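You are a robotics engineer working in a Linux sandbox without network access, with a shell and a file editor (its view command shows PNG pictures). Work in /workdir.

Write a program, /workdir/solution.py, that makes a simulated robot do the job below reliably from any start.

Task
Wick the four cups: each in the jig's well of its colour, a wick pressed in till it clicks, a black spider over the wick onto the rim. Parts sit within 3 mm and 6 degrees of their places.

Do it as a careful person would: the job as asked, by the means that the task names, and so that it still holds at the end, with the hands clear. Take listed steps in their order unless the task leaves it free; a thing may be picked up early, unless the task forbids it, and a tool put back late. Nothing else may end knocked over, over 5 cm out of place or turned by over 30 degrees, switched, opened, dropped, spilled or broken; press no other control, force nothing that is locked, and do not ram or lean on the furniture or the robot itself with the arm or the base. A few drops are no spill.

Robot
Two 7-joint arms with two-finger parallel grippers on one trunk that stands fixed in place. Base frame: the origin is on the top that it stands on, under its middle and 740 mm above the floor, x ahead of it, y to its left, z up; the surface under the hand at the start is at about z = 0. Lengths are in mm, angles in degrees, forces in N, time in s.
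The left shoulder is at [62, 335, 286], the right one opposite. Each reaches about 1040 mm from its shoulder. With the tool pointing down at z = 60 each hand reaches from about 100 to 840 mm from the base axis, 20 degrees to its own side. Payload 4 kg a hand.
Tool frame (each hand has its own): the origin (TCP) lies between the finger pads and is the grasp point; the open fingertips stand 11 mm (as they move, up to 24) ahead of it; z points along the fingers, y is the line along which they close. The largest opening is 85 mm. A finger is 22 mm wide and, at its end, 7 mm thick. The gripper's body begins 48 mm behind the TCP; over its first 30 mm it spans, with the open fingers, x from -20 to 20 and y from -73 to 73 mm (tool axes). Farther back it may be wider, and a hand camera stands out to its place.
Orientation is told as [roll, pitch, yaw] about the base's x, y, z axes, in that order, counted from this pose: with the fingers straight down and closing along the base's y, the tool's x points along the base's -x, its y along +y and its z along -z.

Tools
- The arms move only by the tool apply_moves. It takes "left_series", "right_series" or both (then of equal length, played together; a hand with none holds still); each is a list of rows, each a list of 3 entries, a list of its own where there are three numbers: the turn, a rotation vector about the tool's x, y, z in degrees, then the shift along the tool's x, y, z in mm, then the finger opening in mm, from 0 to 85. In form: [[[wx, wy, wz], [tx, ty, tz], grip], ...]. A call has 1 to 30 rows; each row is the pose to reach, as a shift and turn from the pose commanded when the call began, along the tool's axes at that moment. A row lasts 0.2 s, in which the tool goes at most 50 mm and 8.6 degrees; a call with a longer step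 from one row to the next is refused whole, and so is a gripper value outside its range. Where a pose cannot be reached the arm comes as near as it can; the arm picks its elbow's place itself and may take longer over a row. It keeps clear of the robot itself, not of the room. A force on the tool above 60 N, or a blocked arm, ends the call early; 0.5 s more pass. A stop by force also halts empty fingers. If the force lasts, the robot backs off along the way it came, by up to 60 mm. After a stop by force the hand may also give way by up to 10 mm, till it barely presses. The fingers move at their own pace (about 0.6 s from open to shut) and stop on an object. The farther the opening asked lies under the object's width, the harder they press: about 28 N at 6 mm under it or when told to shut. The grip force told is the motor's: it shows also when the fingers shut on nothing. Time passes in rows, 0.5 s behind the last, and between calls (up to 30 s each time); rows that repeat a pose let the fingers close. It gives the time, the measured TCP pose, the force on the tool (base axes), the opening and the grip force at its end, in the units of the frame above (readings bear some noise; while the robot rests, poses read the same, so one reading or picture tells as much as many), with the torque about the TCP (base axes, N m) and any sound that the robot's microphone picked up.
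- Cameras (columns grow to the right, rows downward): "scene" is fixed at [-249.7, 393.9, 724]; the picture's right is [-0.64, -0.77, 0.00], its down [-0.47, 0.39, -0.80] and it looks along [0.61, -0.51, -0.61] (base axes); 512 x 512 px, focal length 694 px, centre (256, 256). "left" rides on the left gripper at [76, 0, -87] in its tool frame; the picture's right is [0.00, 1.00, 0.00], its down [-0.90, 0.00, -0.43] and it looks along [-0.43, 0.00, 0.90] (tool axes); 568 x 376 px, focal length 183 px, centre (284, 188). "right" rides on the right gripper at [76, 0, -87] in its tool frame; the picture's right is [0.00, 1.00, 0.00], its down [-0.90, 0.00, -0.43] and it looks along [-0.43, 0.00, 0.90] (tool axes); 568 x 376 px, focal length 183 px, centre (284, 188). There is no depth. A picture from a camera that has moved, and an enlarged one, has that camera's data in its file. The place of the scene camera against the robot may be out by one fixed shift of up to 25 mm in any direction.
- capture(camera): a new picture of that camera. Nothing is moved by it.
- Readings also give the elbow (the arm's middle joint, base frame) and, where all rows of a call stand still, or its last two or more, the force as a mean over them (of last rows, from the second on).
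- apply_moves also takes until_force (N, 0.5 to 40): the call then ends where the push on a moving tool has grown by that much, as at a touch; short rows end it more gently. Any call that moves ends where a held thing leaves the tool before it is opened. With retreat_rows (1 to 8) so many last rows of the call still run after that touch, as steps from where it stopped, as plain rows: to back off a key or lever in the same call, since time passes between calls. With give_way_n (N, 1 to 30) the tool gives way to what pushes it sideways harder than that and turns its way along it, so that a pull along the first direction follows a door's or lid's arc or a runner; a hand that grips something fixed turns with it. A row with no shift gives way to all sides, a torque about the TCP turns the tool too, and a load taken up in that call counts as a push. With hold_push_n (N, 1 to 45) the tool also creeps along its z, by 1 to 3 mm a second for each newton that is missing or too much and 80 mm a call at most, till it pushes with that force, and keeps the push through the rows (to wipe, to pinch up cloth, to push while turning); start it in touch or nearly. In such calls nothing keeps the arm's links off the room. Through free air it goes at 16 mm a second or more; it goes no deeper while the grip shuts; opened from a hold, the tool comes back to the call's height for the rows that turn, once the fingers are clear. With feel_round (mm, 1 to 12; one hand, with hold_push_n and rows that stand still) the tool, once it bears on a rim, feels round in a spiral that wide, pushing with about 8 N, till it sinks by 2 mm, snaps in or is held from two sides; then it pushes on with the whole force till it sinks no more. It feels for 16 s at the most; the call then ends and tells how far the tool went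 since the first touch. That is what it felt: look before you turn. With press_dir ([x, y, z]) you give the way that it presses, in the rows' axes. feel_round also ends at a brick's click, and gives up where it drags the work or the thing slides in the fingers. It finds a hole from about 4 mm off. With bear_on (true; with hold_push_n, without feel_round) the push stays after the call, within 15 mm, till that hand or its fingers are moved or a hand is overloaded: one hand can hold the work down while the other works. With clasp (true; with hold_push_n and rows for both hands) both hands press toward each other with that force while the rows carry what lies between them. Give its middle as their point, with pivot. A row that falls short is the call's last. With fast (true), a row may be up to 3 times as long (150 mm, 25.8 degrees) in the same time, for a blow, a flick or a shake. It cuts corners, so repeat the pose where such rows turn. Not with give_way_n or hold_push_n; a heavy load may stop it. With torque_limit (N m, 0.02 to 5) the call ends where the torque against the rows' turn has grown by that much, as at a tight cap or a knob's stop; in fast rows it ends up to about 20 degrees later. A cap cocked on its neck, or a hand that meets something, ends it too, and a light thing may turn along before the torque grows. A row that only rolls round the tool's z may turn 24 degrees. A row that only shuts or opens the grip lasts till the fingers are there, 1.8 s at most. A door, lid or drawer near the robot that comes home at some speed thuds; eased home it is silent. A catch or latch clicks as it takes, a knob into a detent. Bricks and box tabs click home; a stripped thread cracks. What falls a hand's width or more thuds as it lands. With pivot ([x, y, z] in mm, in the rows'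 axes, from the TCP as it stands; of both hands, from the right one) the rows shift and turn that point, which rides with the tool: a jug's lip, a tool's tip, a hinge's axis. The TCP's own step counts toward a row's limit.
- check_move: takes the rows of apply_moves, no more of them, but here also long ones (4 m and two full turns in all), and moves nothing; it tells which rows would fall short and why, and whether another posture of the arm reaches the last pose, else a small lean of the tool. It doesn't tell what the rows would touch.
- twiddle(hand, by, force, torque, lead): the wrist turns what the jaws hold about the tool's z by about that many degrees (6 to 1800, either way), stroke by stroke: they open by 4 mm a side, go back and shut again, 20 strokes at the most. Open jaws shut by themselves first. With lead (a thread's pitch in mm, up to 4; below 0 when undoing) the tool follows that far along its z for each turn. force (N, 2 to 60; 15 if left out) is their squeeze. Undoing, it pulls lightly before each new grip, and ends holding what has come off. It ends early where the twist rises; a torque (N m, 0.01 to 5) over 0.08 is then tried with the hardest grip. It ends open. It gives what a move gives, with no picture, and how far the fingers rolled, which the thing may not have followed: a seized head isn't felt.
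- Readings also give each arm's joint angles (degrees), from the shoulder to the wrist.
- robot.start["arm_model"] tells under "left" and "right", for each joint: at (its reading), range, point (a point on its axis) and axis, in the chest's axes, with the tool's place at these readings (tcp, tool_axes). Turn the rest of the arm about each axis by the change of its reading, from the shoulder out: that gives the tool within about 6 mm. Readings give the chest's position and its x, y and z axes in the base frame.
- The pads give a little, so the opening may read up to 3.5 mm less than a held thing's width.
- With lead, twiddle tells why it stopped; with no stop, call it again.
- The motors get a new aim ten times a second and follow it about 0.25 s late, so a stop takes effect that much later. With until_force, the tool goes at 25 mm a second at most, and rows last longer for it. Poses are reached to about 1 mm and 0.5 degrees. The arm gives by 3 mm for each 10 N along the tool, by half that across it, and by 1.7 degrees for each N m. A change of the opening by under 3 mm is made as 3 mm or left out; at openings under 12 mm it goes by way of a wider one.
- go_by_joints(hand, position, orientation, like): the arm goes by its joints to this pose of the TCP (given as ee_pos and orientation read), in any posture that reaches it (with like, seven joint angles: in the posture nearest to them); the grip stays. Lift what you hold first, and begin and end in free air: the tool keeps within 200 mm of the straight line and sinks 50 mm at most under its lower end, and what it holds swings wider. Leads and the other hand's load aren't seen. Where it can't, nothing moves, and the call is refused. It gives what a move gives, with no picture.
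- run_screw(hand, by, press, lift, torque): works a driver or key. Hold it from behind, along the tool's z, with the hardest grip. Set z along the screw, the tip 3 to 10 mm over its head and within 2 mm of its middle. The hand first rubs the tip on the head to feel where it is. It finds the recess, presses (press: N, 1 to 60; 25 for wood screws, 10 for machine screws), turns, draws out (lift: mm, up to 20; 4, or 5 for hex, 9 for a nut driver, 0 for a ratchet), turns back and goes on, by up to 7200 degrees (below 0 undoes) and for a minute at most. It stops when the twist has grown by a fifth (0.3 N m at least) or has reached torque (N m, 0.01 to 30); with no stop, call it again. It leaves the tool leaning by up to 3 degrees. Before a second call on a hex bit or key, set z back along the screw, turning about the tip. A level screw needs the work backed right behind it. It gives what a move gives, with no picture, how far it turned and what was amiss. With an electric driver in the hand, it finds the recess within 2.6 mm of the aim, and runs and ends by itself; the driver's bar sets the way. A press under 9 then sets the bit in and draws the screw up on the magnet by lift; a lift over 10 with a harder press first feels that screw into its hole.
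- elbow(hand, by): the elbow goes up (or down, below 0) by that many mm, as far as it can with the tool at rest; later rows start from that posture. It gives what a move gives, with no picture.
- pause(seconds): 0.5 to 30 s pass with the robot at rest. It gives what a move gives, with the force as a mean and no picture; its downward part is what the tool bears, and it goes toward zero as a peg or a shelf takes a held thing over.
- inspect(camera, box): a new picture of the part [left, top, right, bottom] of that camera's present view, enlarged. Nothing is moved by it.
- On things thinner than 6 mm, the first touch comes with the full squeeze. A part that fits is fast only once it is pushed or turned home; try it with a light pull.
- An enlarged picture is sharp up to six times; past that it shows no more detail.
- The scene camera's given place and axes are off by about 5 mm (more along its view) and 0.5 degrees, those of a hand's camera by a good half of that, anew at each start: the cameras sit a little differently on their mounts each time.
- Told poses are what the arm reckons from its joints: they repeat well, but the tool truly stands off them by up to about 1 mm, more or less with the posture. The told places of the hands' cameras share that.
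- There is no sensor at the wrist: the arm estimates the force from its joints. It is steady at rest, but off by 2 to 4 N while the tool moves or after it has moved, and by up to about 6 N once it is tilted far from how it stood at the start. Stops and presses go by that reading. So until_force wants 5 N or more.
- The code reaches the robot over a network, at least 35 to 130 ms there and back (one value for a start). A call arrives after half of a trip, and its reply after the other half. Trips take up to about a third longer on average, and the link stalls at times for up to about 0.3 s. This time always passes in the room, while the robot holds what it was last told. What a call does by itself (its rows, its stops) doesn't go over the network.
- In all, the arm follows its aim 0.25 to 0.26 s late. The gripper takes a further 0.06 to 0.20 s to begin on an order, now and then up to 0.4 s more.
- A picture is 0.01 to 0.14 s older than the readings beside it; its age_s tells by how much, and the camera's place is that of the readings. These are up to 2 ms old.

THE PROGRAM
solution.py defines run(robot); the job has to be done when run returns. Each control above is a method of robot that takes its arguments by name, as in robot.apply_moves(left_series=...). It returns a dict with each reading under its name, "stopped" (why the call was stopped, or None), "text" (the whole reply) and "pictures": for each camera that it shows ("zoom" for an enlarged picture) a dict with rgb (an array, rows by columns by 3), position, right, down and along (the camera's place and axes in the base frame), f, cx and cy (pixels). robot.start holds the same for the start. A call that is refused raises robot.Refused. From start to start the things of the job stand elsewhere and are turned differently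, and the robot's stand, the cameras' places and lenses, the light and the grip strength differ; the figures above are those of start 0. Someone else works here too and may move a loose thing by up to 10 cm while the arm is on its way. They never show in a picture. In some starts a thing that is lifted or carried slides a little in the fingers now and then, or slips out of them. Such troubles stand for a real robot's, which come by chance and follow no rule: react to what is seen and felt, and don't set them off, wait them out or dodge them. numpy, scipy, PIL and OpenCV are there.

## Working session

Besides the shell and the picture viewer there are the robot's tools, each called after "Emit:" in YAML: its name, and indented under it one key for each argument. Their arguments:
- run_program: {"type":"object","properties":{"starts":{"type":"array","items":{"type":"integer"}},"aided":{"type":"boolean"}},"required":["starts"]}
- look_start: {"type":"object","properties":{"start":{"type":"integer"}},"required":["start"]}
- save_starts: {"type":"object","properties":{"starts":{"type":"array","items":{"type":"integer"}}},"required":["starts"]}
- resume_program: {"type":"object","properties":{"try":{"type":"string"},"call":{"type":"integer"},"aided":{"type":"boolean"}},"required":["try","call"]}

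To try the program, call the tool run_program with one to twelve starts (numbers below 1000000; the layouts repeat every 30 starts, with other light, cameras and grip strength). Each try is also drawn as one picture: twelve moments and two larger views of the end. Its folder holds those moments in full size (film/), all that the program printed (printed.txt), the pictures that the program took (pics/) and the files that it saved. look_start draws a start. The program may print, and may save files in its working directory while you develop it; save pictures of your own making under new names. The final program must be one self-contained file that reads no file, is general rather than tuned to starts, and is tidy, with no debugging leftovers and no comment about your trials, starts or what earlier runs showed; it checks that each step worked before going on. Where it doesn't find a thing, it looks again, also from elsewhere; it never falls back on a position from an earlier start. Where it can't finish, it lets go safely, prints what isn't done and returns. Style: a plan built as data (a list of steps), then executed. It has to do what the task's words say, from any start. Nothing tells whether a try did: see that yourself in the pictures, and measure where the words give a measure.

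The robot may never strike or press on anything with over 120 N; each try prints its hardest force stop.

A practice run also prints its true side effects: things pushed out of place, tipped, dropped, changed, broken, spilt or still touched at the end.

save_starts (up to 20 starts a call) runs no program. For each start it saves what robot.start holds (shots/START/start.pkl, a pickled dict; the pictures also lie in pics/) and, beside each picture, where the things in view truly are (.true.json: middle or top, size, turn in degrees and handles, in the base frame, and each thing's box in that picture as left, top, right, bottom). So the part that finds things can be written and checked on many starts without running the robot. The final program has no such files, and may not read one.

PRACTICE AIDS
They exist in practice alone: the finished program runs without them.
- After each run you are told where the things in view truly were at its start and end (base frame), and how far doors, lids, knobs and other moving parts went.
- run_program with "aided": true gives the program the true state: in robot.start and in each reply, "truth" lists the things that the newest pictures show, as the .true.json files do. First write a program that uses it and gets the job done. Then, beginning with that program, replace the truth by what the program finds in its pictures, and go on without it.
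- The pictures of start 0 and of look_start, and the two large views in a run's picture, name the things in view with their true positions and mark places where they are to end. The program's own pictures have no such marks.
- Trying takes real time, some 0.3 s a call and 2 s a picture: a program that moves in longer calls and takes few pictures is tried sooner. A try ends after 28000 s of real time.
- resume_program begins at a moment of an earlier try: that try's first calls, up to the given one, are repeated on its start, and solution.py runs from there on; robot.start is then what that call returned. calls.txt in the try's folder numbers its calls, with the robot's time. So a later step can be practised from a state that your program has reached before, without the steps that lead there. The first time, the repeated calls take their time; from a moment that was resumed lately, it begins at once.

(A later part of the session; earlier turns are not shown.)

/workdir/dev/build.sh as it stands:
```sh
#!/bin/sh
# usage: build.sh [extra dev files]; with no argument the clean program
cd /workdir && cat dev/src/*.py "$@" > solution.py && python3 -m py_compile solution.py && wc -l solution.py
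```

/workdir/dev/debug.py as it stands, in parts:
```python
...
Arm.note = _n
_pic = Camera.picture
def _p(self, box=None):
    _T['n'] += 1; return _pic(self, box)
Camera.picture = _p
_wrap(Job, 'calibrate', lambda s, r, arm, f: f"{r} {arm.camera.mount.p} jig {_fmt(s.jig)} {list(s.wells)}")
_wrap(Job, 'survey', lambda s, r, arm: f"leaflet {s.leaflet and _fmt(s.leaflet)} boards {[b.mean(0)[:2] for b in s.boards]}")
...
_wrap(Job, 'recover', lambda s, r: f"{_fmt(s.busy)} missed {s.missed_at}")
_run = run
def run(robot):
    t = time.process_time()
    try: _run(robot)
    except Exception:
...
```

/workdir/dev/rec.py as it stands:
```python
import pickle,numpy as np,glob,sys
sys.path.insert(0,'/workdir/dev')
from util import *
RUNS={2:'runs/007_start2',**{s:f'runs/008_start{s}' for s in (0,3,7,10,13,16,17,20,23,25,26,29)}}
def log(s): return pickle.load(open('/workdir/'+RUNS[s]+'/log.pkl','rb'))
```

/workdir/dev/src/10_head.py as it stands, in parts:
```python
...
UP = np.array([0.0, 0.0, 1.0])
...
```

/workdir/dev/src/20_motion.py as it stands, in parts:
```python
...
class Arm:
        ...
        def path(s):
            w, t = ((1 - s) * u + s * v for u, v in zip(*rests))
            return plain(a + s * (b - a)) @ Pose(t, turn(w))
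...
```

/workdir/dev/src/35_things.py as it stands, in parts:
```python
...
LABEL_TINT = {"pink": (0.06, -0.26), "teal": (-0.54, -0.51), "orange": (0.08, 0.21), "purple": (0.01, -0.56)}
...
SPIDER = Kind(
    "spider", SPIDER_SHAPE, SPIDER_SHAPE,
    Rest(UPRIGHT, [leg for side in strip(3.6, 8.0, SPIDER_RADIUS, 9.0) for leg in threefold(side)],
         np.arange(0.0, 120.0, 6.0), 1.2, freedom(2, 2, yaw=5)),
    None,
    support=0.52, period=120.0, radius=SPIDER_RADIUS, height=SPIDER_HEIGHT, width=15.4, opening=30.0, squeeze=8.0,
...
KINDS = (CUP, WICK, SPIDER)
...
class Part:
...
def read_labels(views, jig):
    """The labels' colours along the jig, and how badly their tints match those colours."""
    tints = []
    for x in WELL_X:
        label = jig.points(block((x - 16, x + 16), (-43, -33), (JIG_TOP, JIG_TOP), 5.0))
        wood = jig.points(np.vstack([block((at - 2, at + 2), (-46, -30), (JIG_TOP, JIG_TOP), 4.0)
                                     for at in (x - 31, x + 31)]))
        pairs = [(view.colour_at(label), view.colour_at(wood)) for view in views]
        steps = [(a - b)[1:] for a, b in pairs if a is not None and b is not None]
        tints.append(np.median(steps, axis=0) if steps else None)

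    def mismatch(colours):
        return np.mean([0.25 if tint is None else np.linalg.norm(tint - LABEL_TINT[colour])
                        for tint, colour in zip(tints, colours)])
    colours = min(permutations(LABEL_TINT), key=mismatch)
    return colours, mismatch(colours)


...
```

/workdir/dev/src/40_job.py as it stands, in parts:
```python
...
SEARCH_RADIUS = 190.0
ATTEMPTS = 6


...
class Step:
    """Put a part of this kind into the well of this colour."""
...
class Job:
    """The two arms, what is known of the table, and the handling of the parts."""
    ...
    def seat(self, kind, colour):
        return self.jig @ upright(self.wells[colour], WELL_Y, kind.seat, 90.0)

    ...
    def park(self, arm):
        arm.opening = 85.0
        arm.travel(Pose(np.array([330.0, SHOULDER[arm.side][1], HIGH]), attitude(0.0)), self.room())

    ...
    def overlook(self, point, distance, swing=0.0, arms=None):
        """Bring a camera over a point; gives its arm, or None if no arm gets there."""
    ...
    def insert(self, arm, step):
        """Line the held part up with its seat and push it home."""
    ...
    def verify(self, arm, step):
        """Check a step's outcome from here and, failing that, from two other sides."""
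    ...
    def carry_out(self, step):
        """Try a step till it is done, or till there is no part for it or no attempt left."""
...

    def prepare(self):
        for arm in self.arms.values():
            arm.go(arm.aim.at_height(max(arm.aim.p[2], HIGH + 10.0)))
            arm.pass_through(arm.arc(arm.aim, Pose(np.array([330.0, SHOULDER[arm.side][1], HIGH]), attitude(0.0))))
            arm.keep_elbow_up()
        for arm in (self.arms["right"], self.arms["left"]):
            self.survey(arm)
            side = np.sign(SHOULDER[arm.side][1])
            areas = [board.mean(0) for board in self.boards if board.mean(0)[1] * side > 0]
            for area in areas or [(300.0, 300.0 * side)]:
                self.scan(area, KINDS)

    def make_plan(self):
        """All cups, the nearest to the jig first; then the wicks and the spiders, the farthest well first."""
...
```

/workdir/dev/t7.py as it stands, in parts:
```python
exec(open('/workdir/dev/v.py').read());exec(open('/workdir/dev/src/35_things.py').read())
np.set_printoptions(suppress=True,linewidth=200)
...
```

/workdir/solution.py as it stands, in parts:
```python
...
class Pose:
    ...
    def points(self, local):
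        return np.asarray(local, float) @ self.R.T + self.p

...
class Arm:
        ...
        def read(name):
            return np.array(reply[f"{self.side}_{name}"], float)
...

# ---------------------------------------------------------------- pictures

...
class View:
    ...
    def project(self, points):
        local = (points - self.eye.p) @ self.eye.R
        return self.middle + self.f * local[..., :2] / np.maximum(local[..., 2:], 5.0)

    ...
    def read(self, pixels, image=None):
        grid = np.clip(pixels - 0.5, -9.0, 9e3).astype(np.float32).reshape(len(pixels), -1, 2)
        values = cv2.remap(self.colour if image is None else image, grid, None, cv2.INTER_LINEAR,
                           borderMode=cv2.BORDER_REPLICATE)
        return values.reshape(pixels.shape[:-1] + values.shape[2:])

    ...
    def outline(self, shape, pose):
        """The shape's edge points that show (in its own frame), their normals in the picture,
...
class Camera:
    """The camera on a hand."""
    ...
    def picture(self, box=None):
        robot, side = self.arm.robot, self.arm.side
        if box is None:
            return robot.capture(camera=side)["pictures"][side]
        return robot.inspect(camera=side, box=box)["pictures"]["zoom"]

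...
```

```bash
cd /workdir; cat runs/010_start3/dev.log | cut -c1-200 | head -20; ls runs/010_start3/pics | grep png | tr '\n' ' '; cat dev/v.py; cat dev/mont.py
```

```text
  33.1 p007 calibrate True [ 2.5  0.3 -6.3] jig [239.4  48.1   0. ] yaw57.3 ['pink', 'teal', 'orange', 'purple']
  33.1 p007 survey leaflet [502.8  80.7   0. ] yaw1.8 boards [array([ 338.5, -251. ]), array([328.1, 342.8])]
  52.7 p018 scan [ 339. -251.] () [ spider@[ 379.2 -317.7    8.8] yaw0 lean0.0 s0.82,  spider@[ 287.3 -317.5    8.7] yaw-0 lean0.0 s0.73,  spider@[ 305.6 -242.7    9.5] yaw21 lean0.0 s0.71,  spider@[ 
  76.5 p038 calibrate False [0. 0. 0.] jig [243.2  51.    0. ] yaw57.1 ['pink', 'teal', 'orange', 'purple']
  95.0 p058 calibrate False [0. 0. 0.] jig [244.1  47.4   0. ] yaw57.0 ['pink', 'teal', 'orange', 'purple']
 113.5 p078 calibrate False [0. 0. 0.] jig [242.3  45.    0. ] yaw57.1 ['pink', 'teal', 'orange', 'purple']
 133.3 p098 calibrate False [0. 0. 0.] jig [243.9  49.9   0. ] yaw57.1 ['pink', 'teal', 'orange', 'purple']
 133.3 p098   ! survey the left camera does not find the jig
 133.3 p098 Traceback (most recent call last):
  File "solution.py", line 1471, in run
    try: _run(robot)
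         ~~~~^^^^^^^
  File "solution.py", line 1407, in run
    job.prepare()
    ~~~~~~~~~~~^^
  File "solution.py", line 1389, in prepare
    self.survey(arm)
    ~~~~~~~~~~~^^^^^
  File "solution.py", line 1435, in g
    try: r = f(self, *a, **k)
000_left.png 000_right.png 000_scene.png 001_left.png 002_right.png 011_right.png 014_zoom.png 019_zoom.png 022_zoom.png 027_zoom.png 031_zoom.png 033_zoom.png 035_zoom.png 038_zoom.png 040_zoom.png 042_zoom.png 044_zoom.png 047_zoom.png 049_zoom.png 051_zoom.png 053_zoom.png 059_left.png 060_left.png 061_left.png 062_left.png 064_zoom.png 065_zoom.png 067_zoom.png 068_zoom.png 073_zoom.png 074_zoom.png 075_zoom.png 076_zoom.png 080_zoom.png 081_zoom.png 082_zoom.png 083_zoom.png 087_zoom.png 088_zoom.png 089_zoom.png 090_zoom.png 093_left.png 094_left.png 095_left.png 096_left.png 099_zoom.png 100_zoom.png 101_zoom.png 102_zoom.png 106_zoom.png 107_zoom.png 108_zoom.png 109_zoom.png 112_zoom.png 113_zoom.png 114_zoom.png 115_zoom.png 119_zoom.png 120_zoom.png 121_zoom.png 122_zoom.png 126_left.png 127_left.png 128_left.png 129_left.png 131_zoom.png 132_zoom.png 133_zoom.png 134_zoom.png 138_zoom.png 139_zoom.png 140_zoom.png 141_zoom.png 144_zoom.png 145_zoom.png 146_zoom.png 147_zoom.png 151_zoom.png 152_zoom.png 153_zoom.png 154_zoom.png 157_left.png 158_left.png 159_left.png 160_left.png 163_zoom.png 164_zoom.png 165_zoom.png 166_zoom.png 170_zoom.png 171_zoom.png 172_zoom.png 173_zoom.png 176_zoom.png 177_zoom.png 178_zoom.png 179_zoom.png 183_zoom.png 184_zoom.png 185_zoom.png 186_zoom.png import sys,time;sys.path.insert(0,'/workdir/dev')
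from rec import *
for f in ('10_head','20_motion','30_vision','35_things'): exec(open(f'/workdir/dev/src/{f}.py').read())
np.set_printoptions(suppress=True,linewidth=200)
ID=Pose(np.zeros(3))
def mk(e,k=None,mount=ID,extra=()):
    tool=Pose(e['p'],e['R'])
    return View(e['pic'] if k is None else e['zooms'][k],mount,[tool.points(s) for s in gripper_solids(e['width'])]+list(extra))
def nrm(i): return np.clip(i.astype(float)*190/np.percentile(i,80),0,255).astype(np.uint8)
def draw(pic,view,shape=None,pose=None,col=(255,0,0),im=None,s=1):
    if im is None:
        im=cv2.resize(nrm(pic['rgb']),None,fx=s,fy=s,interpolation=cv2.INTER_CUBIC)
        for c in cv2.findContours(view.open,cv2.RETR_LIST,cv2.CHAIN_APPROX_NONE)[0]: cv2.polylines(im,[(c*s).astype(np.int32)],True,(0,255,0))
    if shape is not None:
        P,n,_=view.outline(shape,pose)
        for u in view.project(pose.points(P)): cv2.circle(im,(int((u[0]*s-.5)*16),int((u[1]*s-.5)*16)),12,col,-1,cv2.LINE_AA,4)
    return im
def tj(e):
    j=[t for t in e['truth'] if t['name']=='wicking jig'];return upright(*j[0]['centre'][:2],0,j[0]['yaw']) if j else None
def tpose(t):
    c=np.array(t['centre'],float)
    if t['name']=='wick spider': c=c-spin(t['yaw'])@[0,6.1,0]
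    return upright(c[0],c[1],t['foot_top_z'][0],t['yaw']+90)
MO={k:Pose(*v) for k,v in pickle.load(open('/workdir/dev/mounts.pkl','rb')).items()}
NAME={'cup':'candle cup','wick':'stiff wick','spider':'wick spider'}
def truth(e,kind,near): 
    c=[t for t in e['truth'] if t['name']==NAME[kind]]
    return min(c,key=lambda t:np.linalg.norm(tpose(t).p-near)) if c else None
import sys,glob
from PIL import Image,ImageDraw
def mont(files,out,cols=3,scale=1.0):
    ims=[Image.open(f).convert('RGB') for f in files]
    w=int(max(i.width for i in ims)*scale);h=int(max(i.height for i in ims)*scale)
    W=Image.new('RGB',(w*cols,h*((len(ims)+cols-1)//cols)))
    for k,(i,f) in enumerate(zip(ims,files)):
        i=i.resize((int(i.width*scale),int(i.height*scale)),Image.LANCZOS)
        ImageDraw.Draw(i).text((3,3),f.split('/')[-1],fill=(255,255,0))
        W.paste(i,((k%cols)*w,(k//cols)*h))
    W.save(out)
if __name__=='__main__':
    d=sys.argv[1];cols=int(sys.argv[2]);scale=float(sys.argv[3])
    fs=[]
    for a in sys.argv[4:]:
        if '-' in a:
            lo,hi=map(int,a.split('-'));fs+=[f for f in sorted(glob.glob(d+'/pics/*.png')) if lo<=int(f.split('/')[-1].split('_')[0])<=hi]
        else: fs+=sorted(glob.glob(f'{d}/pics/{int(a):03d}_*.png'))
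    mont(fs,'dev/m.png',cols,scale)
```

```bash
cd /workdir; python3 - <<'E'
import numpy as np,cv2,glob
from PIL import Image
d='runs/010_start3/pics/'
def avg(ns):
    return np.mean([np.array(Image.open(glob.glob(d+f'{n:03d}_*.png')[0]).convert('RGB'),float) for n in ns],0)
ims=[avg([64,65,67,68]),avg([73,74,75,76]),avg([80,81,82,83]),avg([87,88,89,90])]
out=[]
for i in ims:
    print(i.shape,np.percentile(i,[20,50,80,99]))
    i=np.clip(i*190/np.percentile(i,80),0,255).astype(np.uint8)
    c=np.zeros((450,620,3),np.uint8);s=min(620/i.shape[1],450/i.shape[0]);j=cv2.resize(i,None,fx=s,fy=s);c[:j.shape[0],:j.shape[1]]=j[:450,:620];out.append(c)
Image.fromarray(np.vstack([np.hstack(out[:2]),np.hstack(out[2:])])).save('dev/m.png')
a=np.array(Image.open(d+'073_zoom.png').convert('RGB'),float);b=np.array(Image.open(d+'074_zoom.png').convert('RGB'),float)
print('diff std',np.std(a-b), 'same',np.mean(a==b))
E
cat runs/010_start3/pics/073_zoom.json
```

```text
(376, 568, 3) [11.5  18.75 23.5  35.75]
(376, 568, 3) [15.25 21.5  25.5  38.25]
(376, 568, 3) [12.  21.5 25.  39.5]
(376, 568, 3) [13.75 21.75 25.   38.75]
diff std 2.7001981681823524 same 0.14809959045050444
{"position": [217.8, 12.6, 298.1], "right": [-0.8453, 0.5342, 0.0017], "down": [0.483, 0.7627, 0.4302], "along": [0.2285, 0.3645, -0.9028], "f": 290.4, "cx": 282.4, "cy": 298.3, "age_s": 0.039}
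```

View /workdir/dev/m.png

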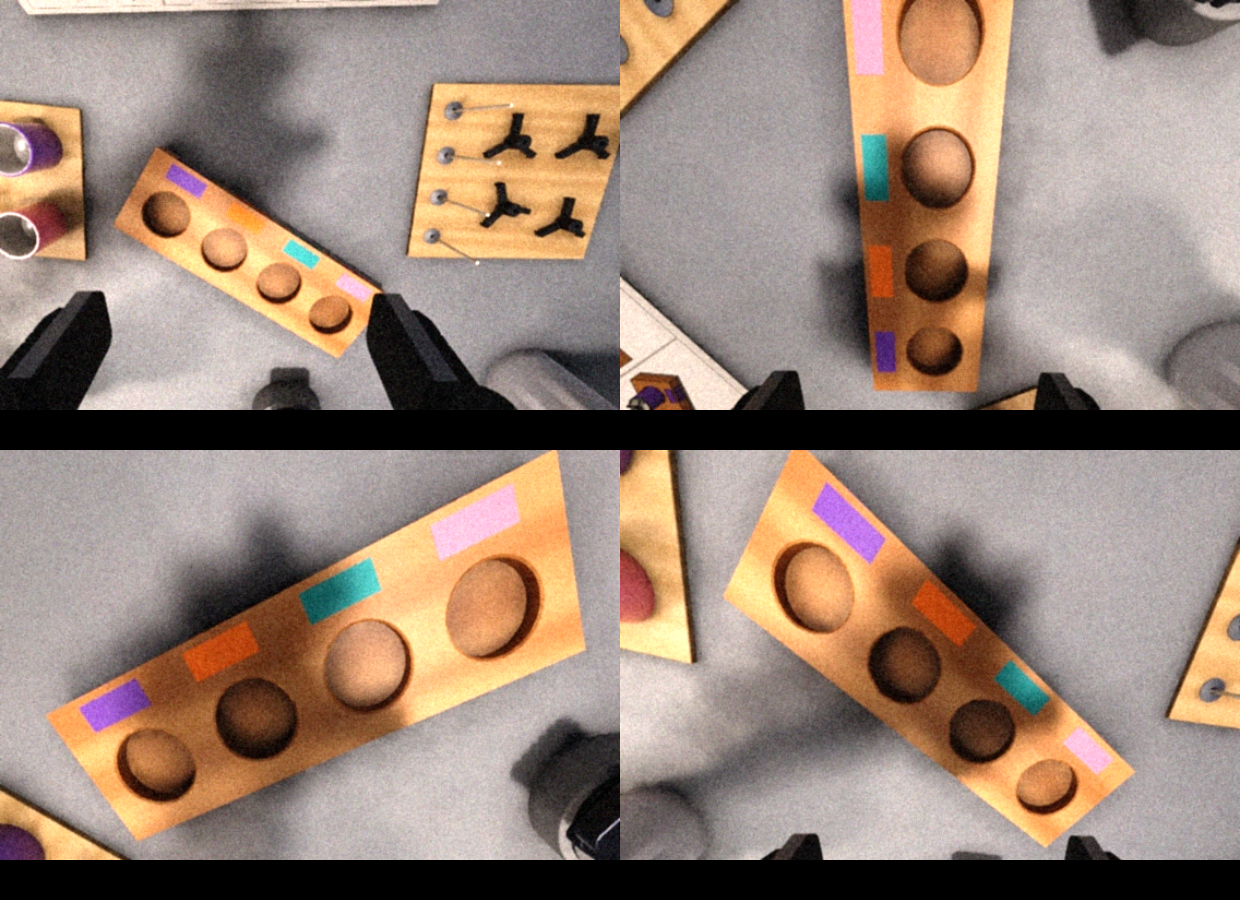

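```bash
cd /workdir; head -20 runs/010_start3/calls.txt | cut -c1-150; python3 - <<'E'
import re
s=open('dev/debug.py').read()
s=s.replace('''_run = run
def run(robot):
    t = time.process_time()
    try: _run(robot)''','''class _Rec:
    def __init__(self, robot):
        self.r = robot; self.Refused = robot.Refused; self.start = robot.start; self.n = 0
        self.f = open('replies.pkl', 'wb'); self.dump('start', {}, robot.start)
    def dump(self, name, kw, rep):
        d = dict(rep); d['pictures'] = {c: {k: v for k, v in p.items() if k != 'rgb'} for c, p in rep.get('pictures', {}).items()}
        d.pop('text', None); pickle.dump((self.n, name, kw, d), self.f); self.f.flush()
    def __getattr__(self, name):
        def call(**kw):
            self.n += 1; _T['n'] = self.n
            try: rep = getattr(self.r, name)(**kw)
            except self.Refused as e:
                self.dump(name, kw, {'refused': str(e)}); raise
            self.dump(name, kw, rep); return rep
        return call
_run = run
def run(robot):
    t = time.process_time()
    try: _run(robot if hasattr(type(robot), 'replay') else _Rec(robot))''')
s=s.replace('''_pic = Camera.picture
def _p(self, box=None):
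    _T['n'] += 1; return _pic(self, box)
Camera.picture = _p
''','')
open('dev/debug.py','w').write(s)
E
cat > dev/replay.py <<'E'
"""Replay a recorded run offline: from replay import *; ns, robot = load(run); ns['run'](robot)"""
import pickle, glob, os, sys, numpy as np, cv2
from PIL import Image
class End(BaseException): pass
class Refused(Exception): pass
def replies(run):
    out=[]
    with open(f'/workdir/runs/{run}/replies.pkl','rb') as f:
        while True:
            try: out.append(pickle.load(f))
            except EOFError: return out
class Robot:
    replay=True; Refused=Refused
    def __init__(self,run,ns,stop=None):
        self.run=run; self.log=replies(run); self.n=0; self.ns=ns; self.stop=stop; self.start=self.log[0][3]
    def __getattr__(self,name):
        def call(**kw):
            self.n+=1; self.ns['_T']['n']=self.n
            if self.n>=len(self.log) or (self.stop and self.n>self.stop): raise End
            n,nm,k,rep=self.log[self.n]
            if nm!=name: print('DIVERGED at',n,nm,name); raise End
            if 'refused' in rep: raise Refused(rep['refused'])
            for c,p in rep['pictures'].items():
                p['rgb']=np.array(Image.open(f'/workdir/runs/{self.run}/pics/{n:03d}_{c}.png').convert('RGB'))
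            rep=dict(rep); rep['pictures']={c:dict(p) for c,p in rep['pictures'].items()}
            for p in self.log[self.n][3]['pictures'].values(): p.pop('rgb')
            return rep
        return call
def load(run,stop=None,own=False):
    os.chdir('/tmp')
    import types
    m=types.ModuleType('sol'); sys.modules['sol']=m; ns=m.__dict__
    if own: src=open(f'/workdir/runs/{run}/solution.py').read()
    else: src=''.join(open(f).read() for f in sorted(glob.glob('/workdir/dev/src/*.py')))+open('/workdir/dev/debug.py').read()
    exec(compile(src,'sol','exec'),ns)
    V=ns['View']; init=V.__init__; ns['VIEWS']={}
    def i2(self,picture,mount,blinds=()):
        init(self,picture,mount,blinds); self.rgb=np.asarray(picture['rgb']); self.n=ns['_T']['n']; ns['VIEWS'][self.n]=self
        for k in sorted(ns['VIEWS'])[:-25]: del ns['VIEWS'][k]
    V.__init__=i2
    J=ns['Job']; ji=J.__init__
    def j2(self,robot): ns['JOB']=self; ji(self,robot)
    J.__init__=j2
    return ns,Robot(run,ns,stop)
def play(ns,robot):
    try: ns['run'](robot)
    except End: pass
    except Exception as e: print('raised',repr(e))
def draw(view,items=(),s=1):
    i=view.rgb.astype(float); im=np.ascontiguousarray(cv2.resize(np.clip(i*190/np.percentile(i,80),0,255).astype(np.uint8),None,fx=s,fy=s,interpolation=cv2.INTER_CUBIC))
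    for c in cv2.findContours(view.open,cv2.RETR_LIST,cv2.CHAIN_APPROX_NONE)[0]: cv2.polylines(im,[(c*s).astype(np.int32)],True,(0,255,0))
    for (shape,pose),col in zip(items,[(255,0,0),(0,0,255),(255,255,0),(255,0,255)]*9):
        P,n,_=view.outline(shape,pose)
        for u in view.project(pose.points(P)): cv2.circle(im,(int((u[0]*s-.5)*16),int((u[1]*s-.5)*16)),12,col,-1,cv2.LINE_AA,4)
    cv2.putText(im,str(view.n),(4,14),0,.5,(255,255,0))
    return im
def tile(ims,cols=2):
    h=max(i.shape[0] for i in ims);w=max(i.shape[1] for i in ims);W=np.zeros((h*((len(ims)+cols-1)//cols),w*min(cols,len(ims)),3),np.uint8)
    for k,i in enumerate(ims): W[k//cols*h:k//cols*h+i.shape[0],k%cols*w:k%cols*w+i.shape[1]]=i
    Image.fromarray(W).save('/workdir/dev/m.png')
E
ls runs/010_start3; dev/build.sh dev/debug.py
```

```text
1 0.1 s capture
2 0.2 s capture
3 1.0 s apply_moves
4 6.6 s apply_moves
5 7.4 s apply_moves
6 13.0 s apply_moves
7 15.4 s apply_moves
8 16.4 s pause
9 16.5 s capture
10 18.1 s pause
11 18.1 s inspect
12 21.1 s apply_moves
13 23.1 s elbow
14 24.2 s pause
15 24.2 s inspect
16 26.8 s apply_moves
17 27.8 s pause
18 27.9 s inspect
19 30.4 s apply_moves
20 32.0 s elbow
calls.txt
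dev.log
film
film.png
pics
printed.txt
solution.py
1485 solution.py
```

Emit:
run_program:
  starts: [3]

```text
start 3: the program crashed; ended at 133 s after 163 calls; force stops 0; side effects: none; picture: runs/011_start3/film.png
truly, at the start (base frame, mm): wicking jig middle [240.0, 48.0, 16.0], turned 57.0 degrees; candle cup middle [281.0, 303.0, 38.0], turned -95.0 degrees; wick spider middle [312.0, -241.0, 20.0], turned -69.0 degrees; candle cup middle [376.0, 383.0, 38.0], turned -95.0 degrees; wick spider middle [294.0, -318.0, 20.0], turned -90.0 degrees; candle cup middle [288.0, 391.0, 38.0], turned -95.0 degrees; wick spider middle [386.0, -236.0, 20.0], turned -90.0 degrees; candle cup middle [368.0, 295.0, 38.0], turned -95.0 degrees; wick spider middle [386.0, -318.0, 20.0], turned -90.0 degrees; stiff wick middle [268.0, -167.0, 54.0], turned -90.0 degrees; stiff wick middle [316.0, -167.0, 54.0], turned -90.0 degrees; stiff wick middle [364.0, -167.0, 54.0], turned -90.0 degrees; stiff wick middle [412.0, -167.0, 54.0], turned -90.0 degrees; wicking leaflet middle [604.0, 80.0, 133.0], turned -88.0 degrees; wick board middle [340.0, -252.0, 4.0], turned -90.0 degrees; cup board middle [328.0, 343.0, 4.0], turned -95.0 degrees
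truly, at the end (base frame, mm): wicking jig middle [240.0, 48.0, 16.0], turned 57.0 degrees; candle cup middle [281.0, 303.0, 38.0], turned -95.0 degrees; wick spider middle [312.0, -241.0, 20.0], turned -69.0 degrees; candle cup middle [376.0, 383.0, 38.0], turned -95.0 degrees; wick spider middle [294.0, -318.0, 20.0], turned -90.0 degrees; candle cup middle [288.0, 391.0, 38.0], turned -95.0 degrees; wick spider middle [386.0, -236.0, 20.0], turned -90.0 degrees; candle cup middle [368.0, 295.0, 38.0], turned -95.0 degrees; wick spider middle [386.0, -318.0, 20.0], turned -90.0 degrees; stiff wick middle [268.0, -167.0, 54.0], turned -90.0 degrees; stiff wick middle [316.0, -167.0, 54.0], turned -90.0 degrees; stiff wick middle [364.0, -167.0, 54.0], turned -90.0 degrees; stiff wick middle [412.0, -167.0, 54.0], turned -90.0 degrees; wick board middle [340.0, -252.0, 4.0], turned -90.0 degrees; cup board middle [328.0, 343.0, 4.0], turned -95.0 degrees; wicking leaflet middle [604.0, 80.0, 133.0], turned -88.0 degrees
Traceback (most recent call last):
  File "solution.py", line 1482, in run
    try: _run(robot if hasattr(type(robot), 'replay') else _Rec(robot))
         ~~~~^^^^^^^^^^^^^^^^^^^^^^^^^^^^^^^^^^^^^^^^^^^^^^^^^^^^^^^^^^
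  File "solution.py", line 1407, in run
    job.prepare()
    ~~~~~~~~~~~^^
  File "solution.py", line 1389, in prepare
    self.survey(arm)
    ~~~~~~~~~~~^^^^^
  File "solution.py", line 1435, in g
    try: r = f(self, *a, **k)
             ~^^^^^^^^^^^^^^^
  File "solution.py", line 1065, in survey
    raise Setback(f"the {arm.side} camera does not find the jig")
<run_path>.Setback: the left camera does not find the jig
```

```bash
cd /workdir; ls runs/011_start3; cat > /tmp/a.py <<'E'
import sys;sys.path.insert(0,'/workdir/dev')
from replay import *
ns,r=load('011_start3')
tm=ns['true_mount'];rl=ns['read_labels']
ims=[]
def t(s):
    o=tm(s);print(len(s),[round(x.support,2) for x in s],o[0].p,o[1].p,o[2])
    if len(ims)<4 and ns['JOB'].busy.side=='left': ims.extend(draw(x.matches[0][0],[(ns['JIG'],o[1])]) for x in s)
    v=[m[0] for x in s for m in x.matches];print(rl(v,o[1]),[ (round(w.blur,2),round(w.faint,3)) for w in v]);return o
ns['true_mount']=t
play(ns,r);tile(ims)
E
python3 /tmp/a.py
```

```text
calls.txt
dev.log
film
film.png
pics
printed.txt
replies.pkl
solution.py
raised FileNotFoundError(2, 'No such file or directory')Traceback (most recent call last):
  File "/tmp/a.py", line 11, in <module>
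    play(ns,r);tile(ims)
               ~~~~^^^^^
  File "/workdir/dev/replay.py", line 58, in tile
    h=max(i.shape[0] for i in ims);w=max(i.shape[1] for i in ims);W=np.zeros((h*((len(ims)+cols-1)//cols),w*min(cols,len(ims)),3),np.uint8)
ValueError: max() iterable argument is empty
```

View /workdir/dev/m.png

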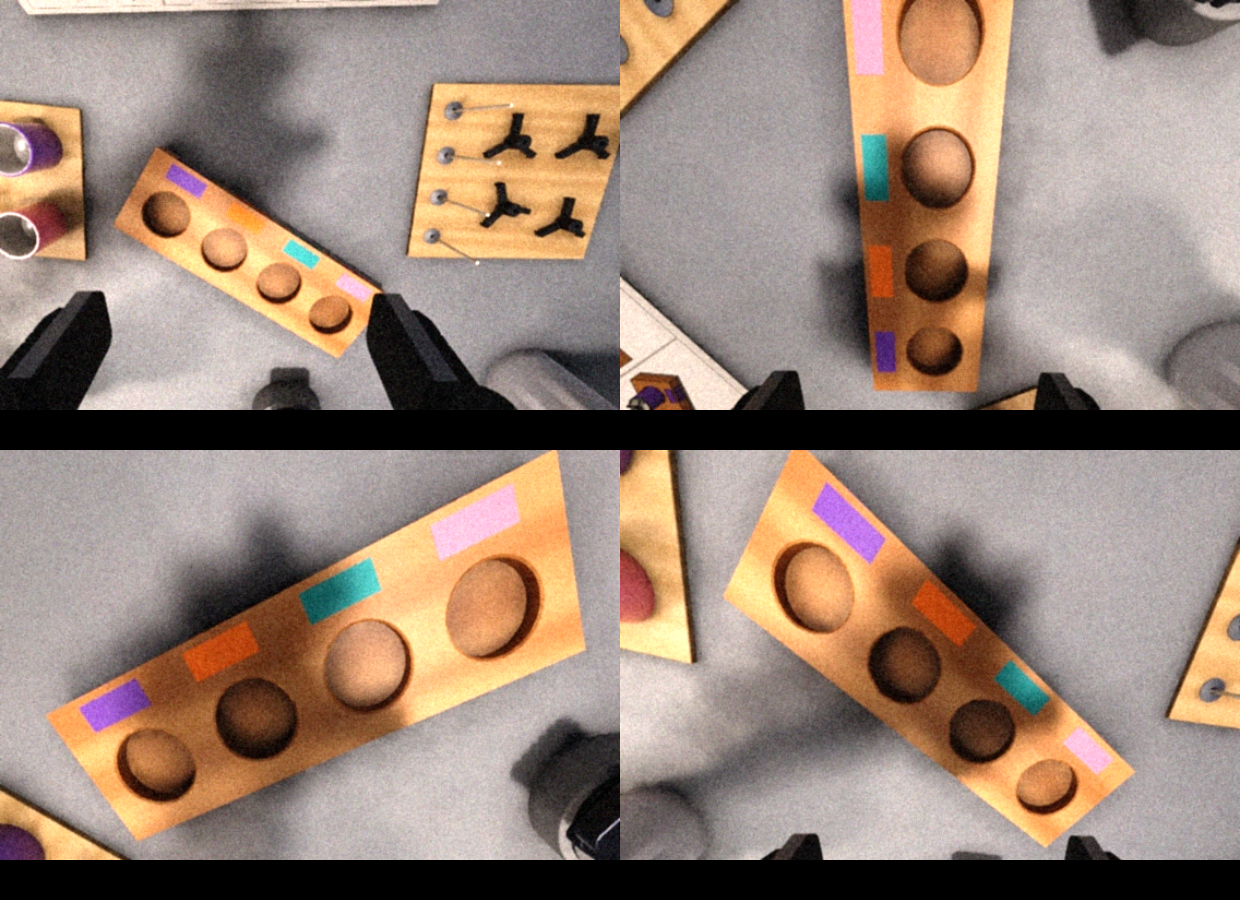

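```bash
cd /workdir; python3 - <<'E'
s=open('dev/replay.py').read()
s=s.replace("self.start=self.log[0][3]","self.start=self.log[0][3]\n        self.files=sorted((f for f in glob.glob(f'/workdir/runs/{run}/pics/*.png') if not os.path.basename(f).startswith('000')),key=lambda f:int(os.path.basename(f).split('_')[0]))")
s=s.replace("Image.open(f'/workdir/runs/{self.run}/pics/{n:03d}_{c}.png')","Image.open(self.files.pop(0))")
open('dev/replay.py','w').write(s)
E
python3 /tmp/a.py
```

```text
4 [0.76, 0.79, 0.79, 0.75] [ 2.4 -0.  -6.4] [239.4  48.2   0. ] 0.31053054663037416
(('pink', 'teal', 'orange', 'purple'), np.float64(0.07157670011602797)) [(0.7, 0.048), (0.7, 0.047), (0.7, 0.047), (0.7, 0.048)]
4 [0.76, 0.77, 0.72, 0.73] [2.9 1.8 7.3] [238.3  48.    0. ] 0.3609398608351897
(('pink', 'teal', 'orange', 'purple'), np.float64(0.3055139168673908)) [(1.13, 0.069), (1.05, 0.065), (1.09, 0.067), (1.07, 0.066)]
4 [0.72, 0.76, 0.73, 0.74] [3.  2.  7.4] [238.3  48.    0. ] 0.43175374111405246
(('pink', 'teal', 'orange', 'purple'), np.float64(0.31096380993143574)) [(1.1, 0.068), (1.09, 0.067), (1.1, 0.068), (1.11, 0.068)]
4 [0.77, 0.77, 0.73, 0.74] [3.5 2.2 7.6] [238.3  48.1   0. ] 0.35086850067872716
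(('pink', 'teal', 'orange', 'purple'), np.float64(0.32448182567739603)) [(1.12, 0.069), (1.08, 0.067), (1.09, 0.067), (1.08, 0.067)]
4 [0.74, 0.78, 0.73, 0.73] [2.9 2.5 7.5] [238.2  48.2   0. ] 0.3565166911806049
(('pink', 'teal', 'orange', 'purple'), np.float64(0.3121838256244158)) [(1.12, 0.069), (1.05, 0.065), (1.1, 0.068), (1.11, 0.068)]
raised Setback('the left camera does not find the jig')
```

```bash
cd /workdir; python3 - <<'E'
s=open('dev/src/35_things.py').read()
old=s[s.index("    def mismatch(colours):"):s.index("    colours = min(permutations")]
new='''    def mismatch(colours):
        return min(np.mean([0.25 if tint is None else np.linalg.norm(tint / vividness - LABEL_TINT[colour])
                            for tint, colour in zip(tints, colours)]) for vividness in np.geomspace(0.6, 2.4, 13))
'''
s=s.replace(old,new)
open('dev/src/35_things.py','w').write(s)
E
python3 /tmp/a.py
```

```text
4 [0.76, 0.79, 0.79, 0.75] [ 2.4 -0.  -6.4] [239.4  48.2   0. ] 0.31053054663037416
(('pink', 'teal', 'orange', 'purple'), np.float64(0.06143861417022968)) [(0.7, 0.048), (0.7, 0.047), (0.7, 0.047), (0.7, 0.048)]
4 [0.76, 0.77, 0.72, 0.73] [2.9 1.8 7.3] [238.3  48.    0. ] 0.3609398608351897
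(('pink', 'teal', 'orange', 'purple'), np.float64(0.042337103032117726)) [(1.13, 0.069), (1.05, 0.065), (1.09, 0.067), (1.07, 0.066)]
DIVERGED at 79 capture inspect
```

```bash
cd /workdir; for s in 0 7 16 23 25; do echo == $s; grep -E "!|STOP|heard.*thud|None|END|recover" runs/010_start$s/dev.log | cut -c1-180; done
```

```text
== 0
 111.2 p034     STOP stopped in row 14 (left hand): the held thing left the tool; the commanded pose is now the [372.   55.8  98.7] 46.0
 114.5 p034 recover l[371.6  55.8 164.1] w65.9 missed [371.8  55.9  73.6]
 648.0 p139 END cpu 30
== 7
 238.1 p063     STOP stopped in row 19 (left hand): the held thing left the tool; the commanded pose is now the [376.2  90.7  99.5] 45.2
 241.7 p063 recover l[376.   90.9 164.7] w66.3 missed [376.1  90.8  74.4]
 490.8 p119   ! measure the spider is no longer where it was
 490.8 p119   ! take the spider is no longer where it was
 493.5 p119 recover r[ 295.5 -300.5  154.9] w30.3 missed [ 292.8 -301.1   20.6]
 564.6 p135     STOP stopped in row 19 (right hand): the held thing left the tool; the commanded pose is now th [447.6 -90.3  68.5] 8.5
 568.8 p135 recover r[448.  -89.8 155.9] w29.6 missed [446.7 -90.6  43.9]
 707.4 p159 END cpu 34
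== 16
 669.4 p132 END cpu 27
== 23
 657.9 p141 END cpu 28
== 25
 637.6 p137 END cpu 27
```

```bash
cd /workdir; python3 - <<'E'
s=open('dev/src/40_job.py').read()
old=s[s.index("def run(robot):"):]
new='''def run(robot):
    job = Job(robot)
    plan = [Step(kind, colour) for kind in KINDS for colour in LABEL_TINT]
    try:
        job.prepare()
        plan = job.make_plan()
        for _ in range(ROUNDS):
            for step in plan:
                job.carry_out(step)
            job.review()
            if all(step in job.seated for step in plan):
                break
    except (Setback, robot.Refused) as trouble:
        print(f"Cannot go on: {trouble}.")
    job.withdraw()
    for step in plan:
        if step not in job.seated:
            print(f"Not done: {step}.")
'''
s=s.replace(old,new)
s=s.replace("ATTEMPTS = 6\n","ATTEMPTS, ROUNDS = 5, 3\n")
s=s.replace('''    def prepare(self):''','''    def review(self):
        """Look at every well once more; a spider that no longer sits right has to be put again."""
        for step in [step for step in self.seated if step.kind is SPIDER]:
            try:
                self.overlook(self.seat(SPIDER, step.colour).p + UP * 20.0, 230.0)
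                self.verify(self.busy, step)
            except Setback as setback:
                print(f"With {step}: {setback}.")
                del self.seated[step]

    def withdraw(self):
        """Let go of anything that is still held and take the hand away from the table."""
        for action in (self.recover, lambda: self.park(self.busy)) if self.busy else ():
            try:
                action()
            except (Setback, self.busy.robot.Refused) as trouble:
                print(f"While withdrawing: {trouble}.")

    def prepare(self):''')
open('dev/src/40_job.py','w').write(s)
E
dev/build.sh dev/debug.py
```

```text
1511 solution.py
```

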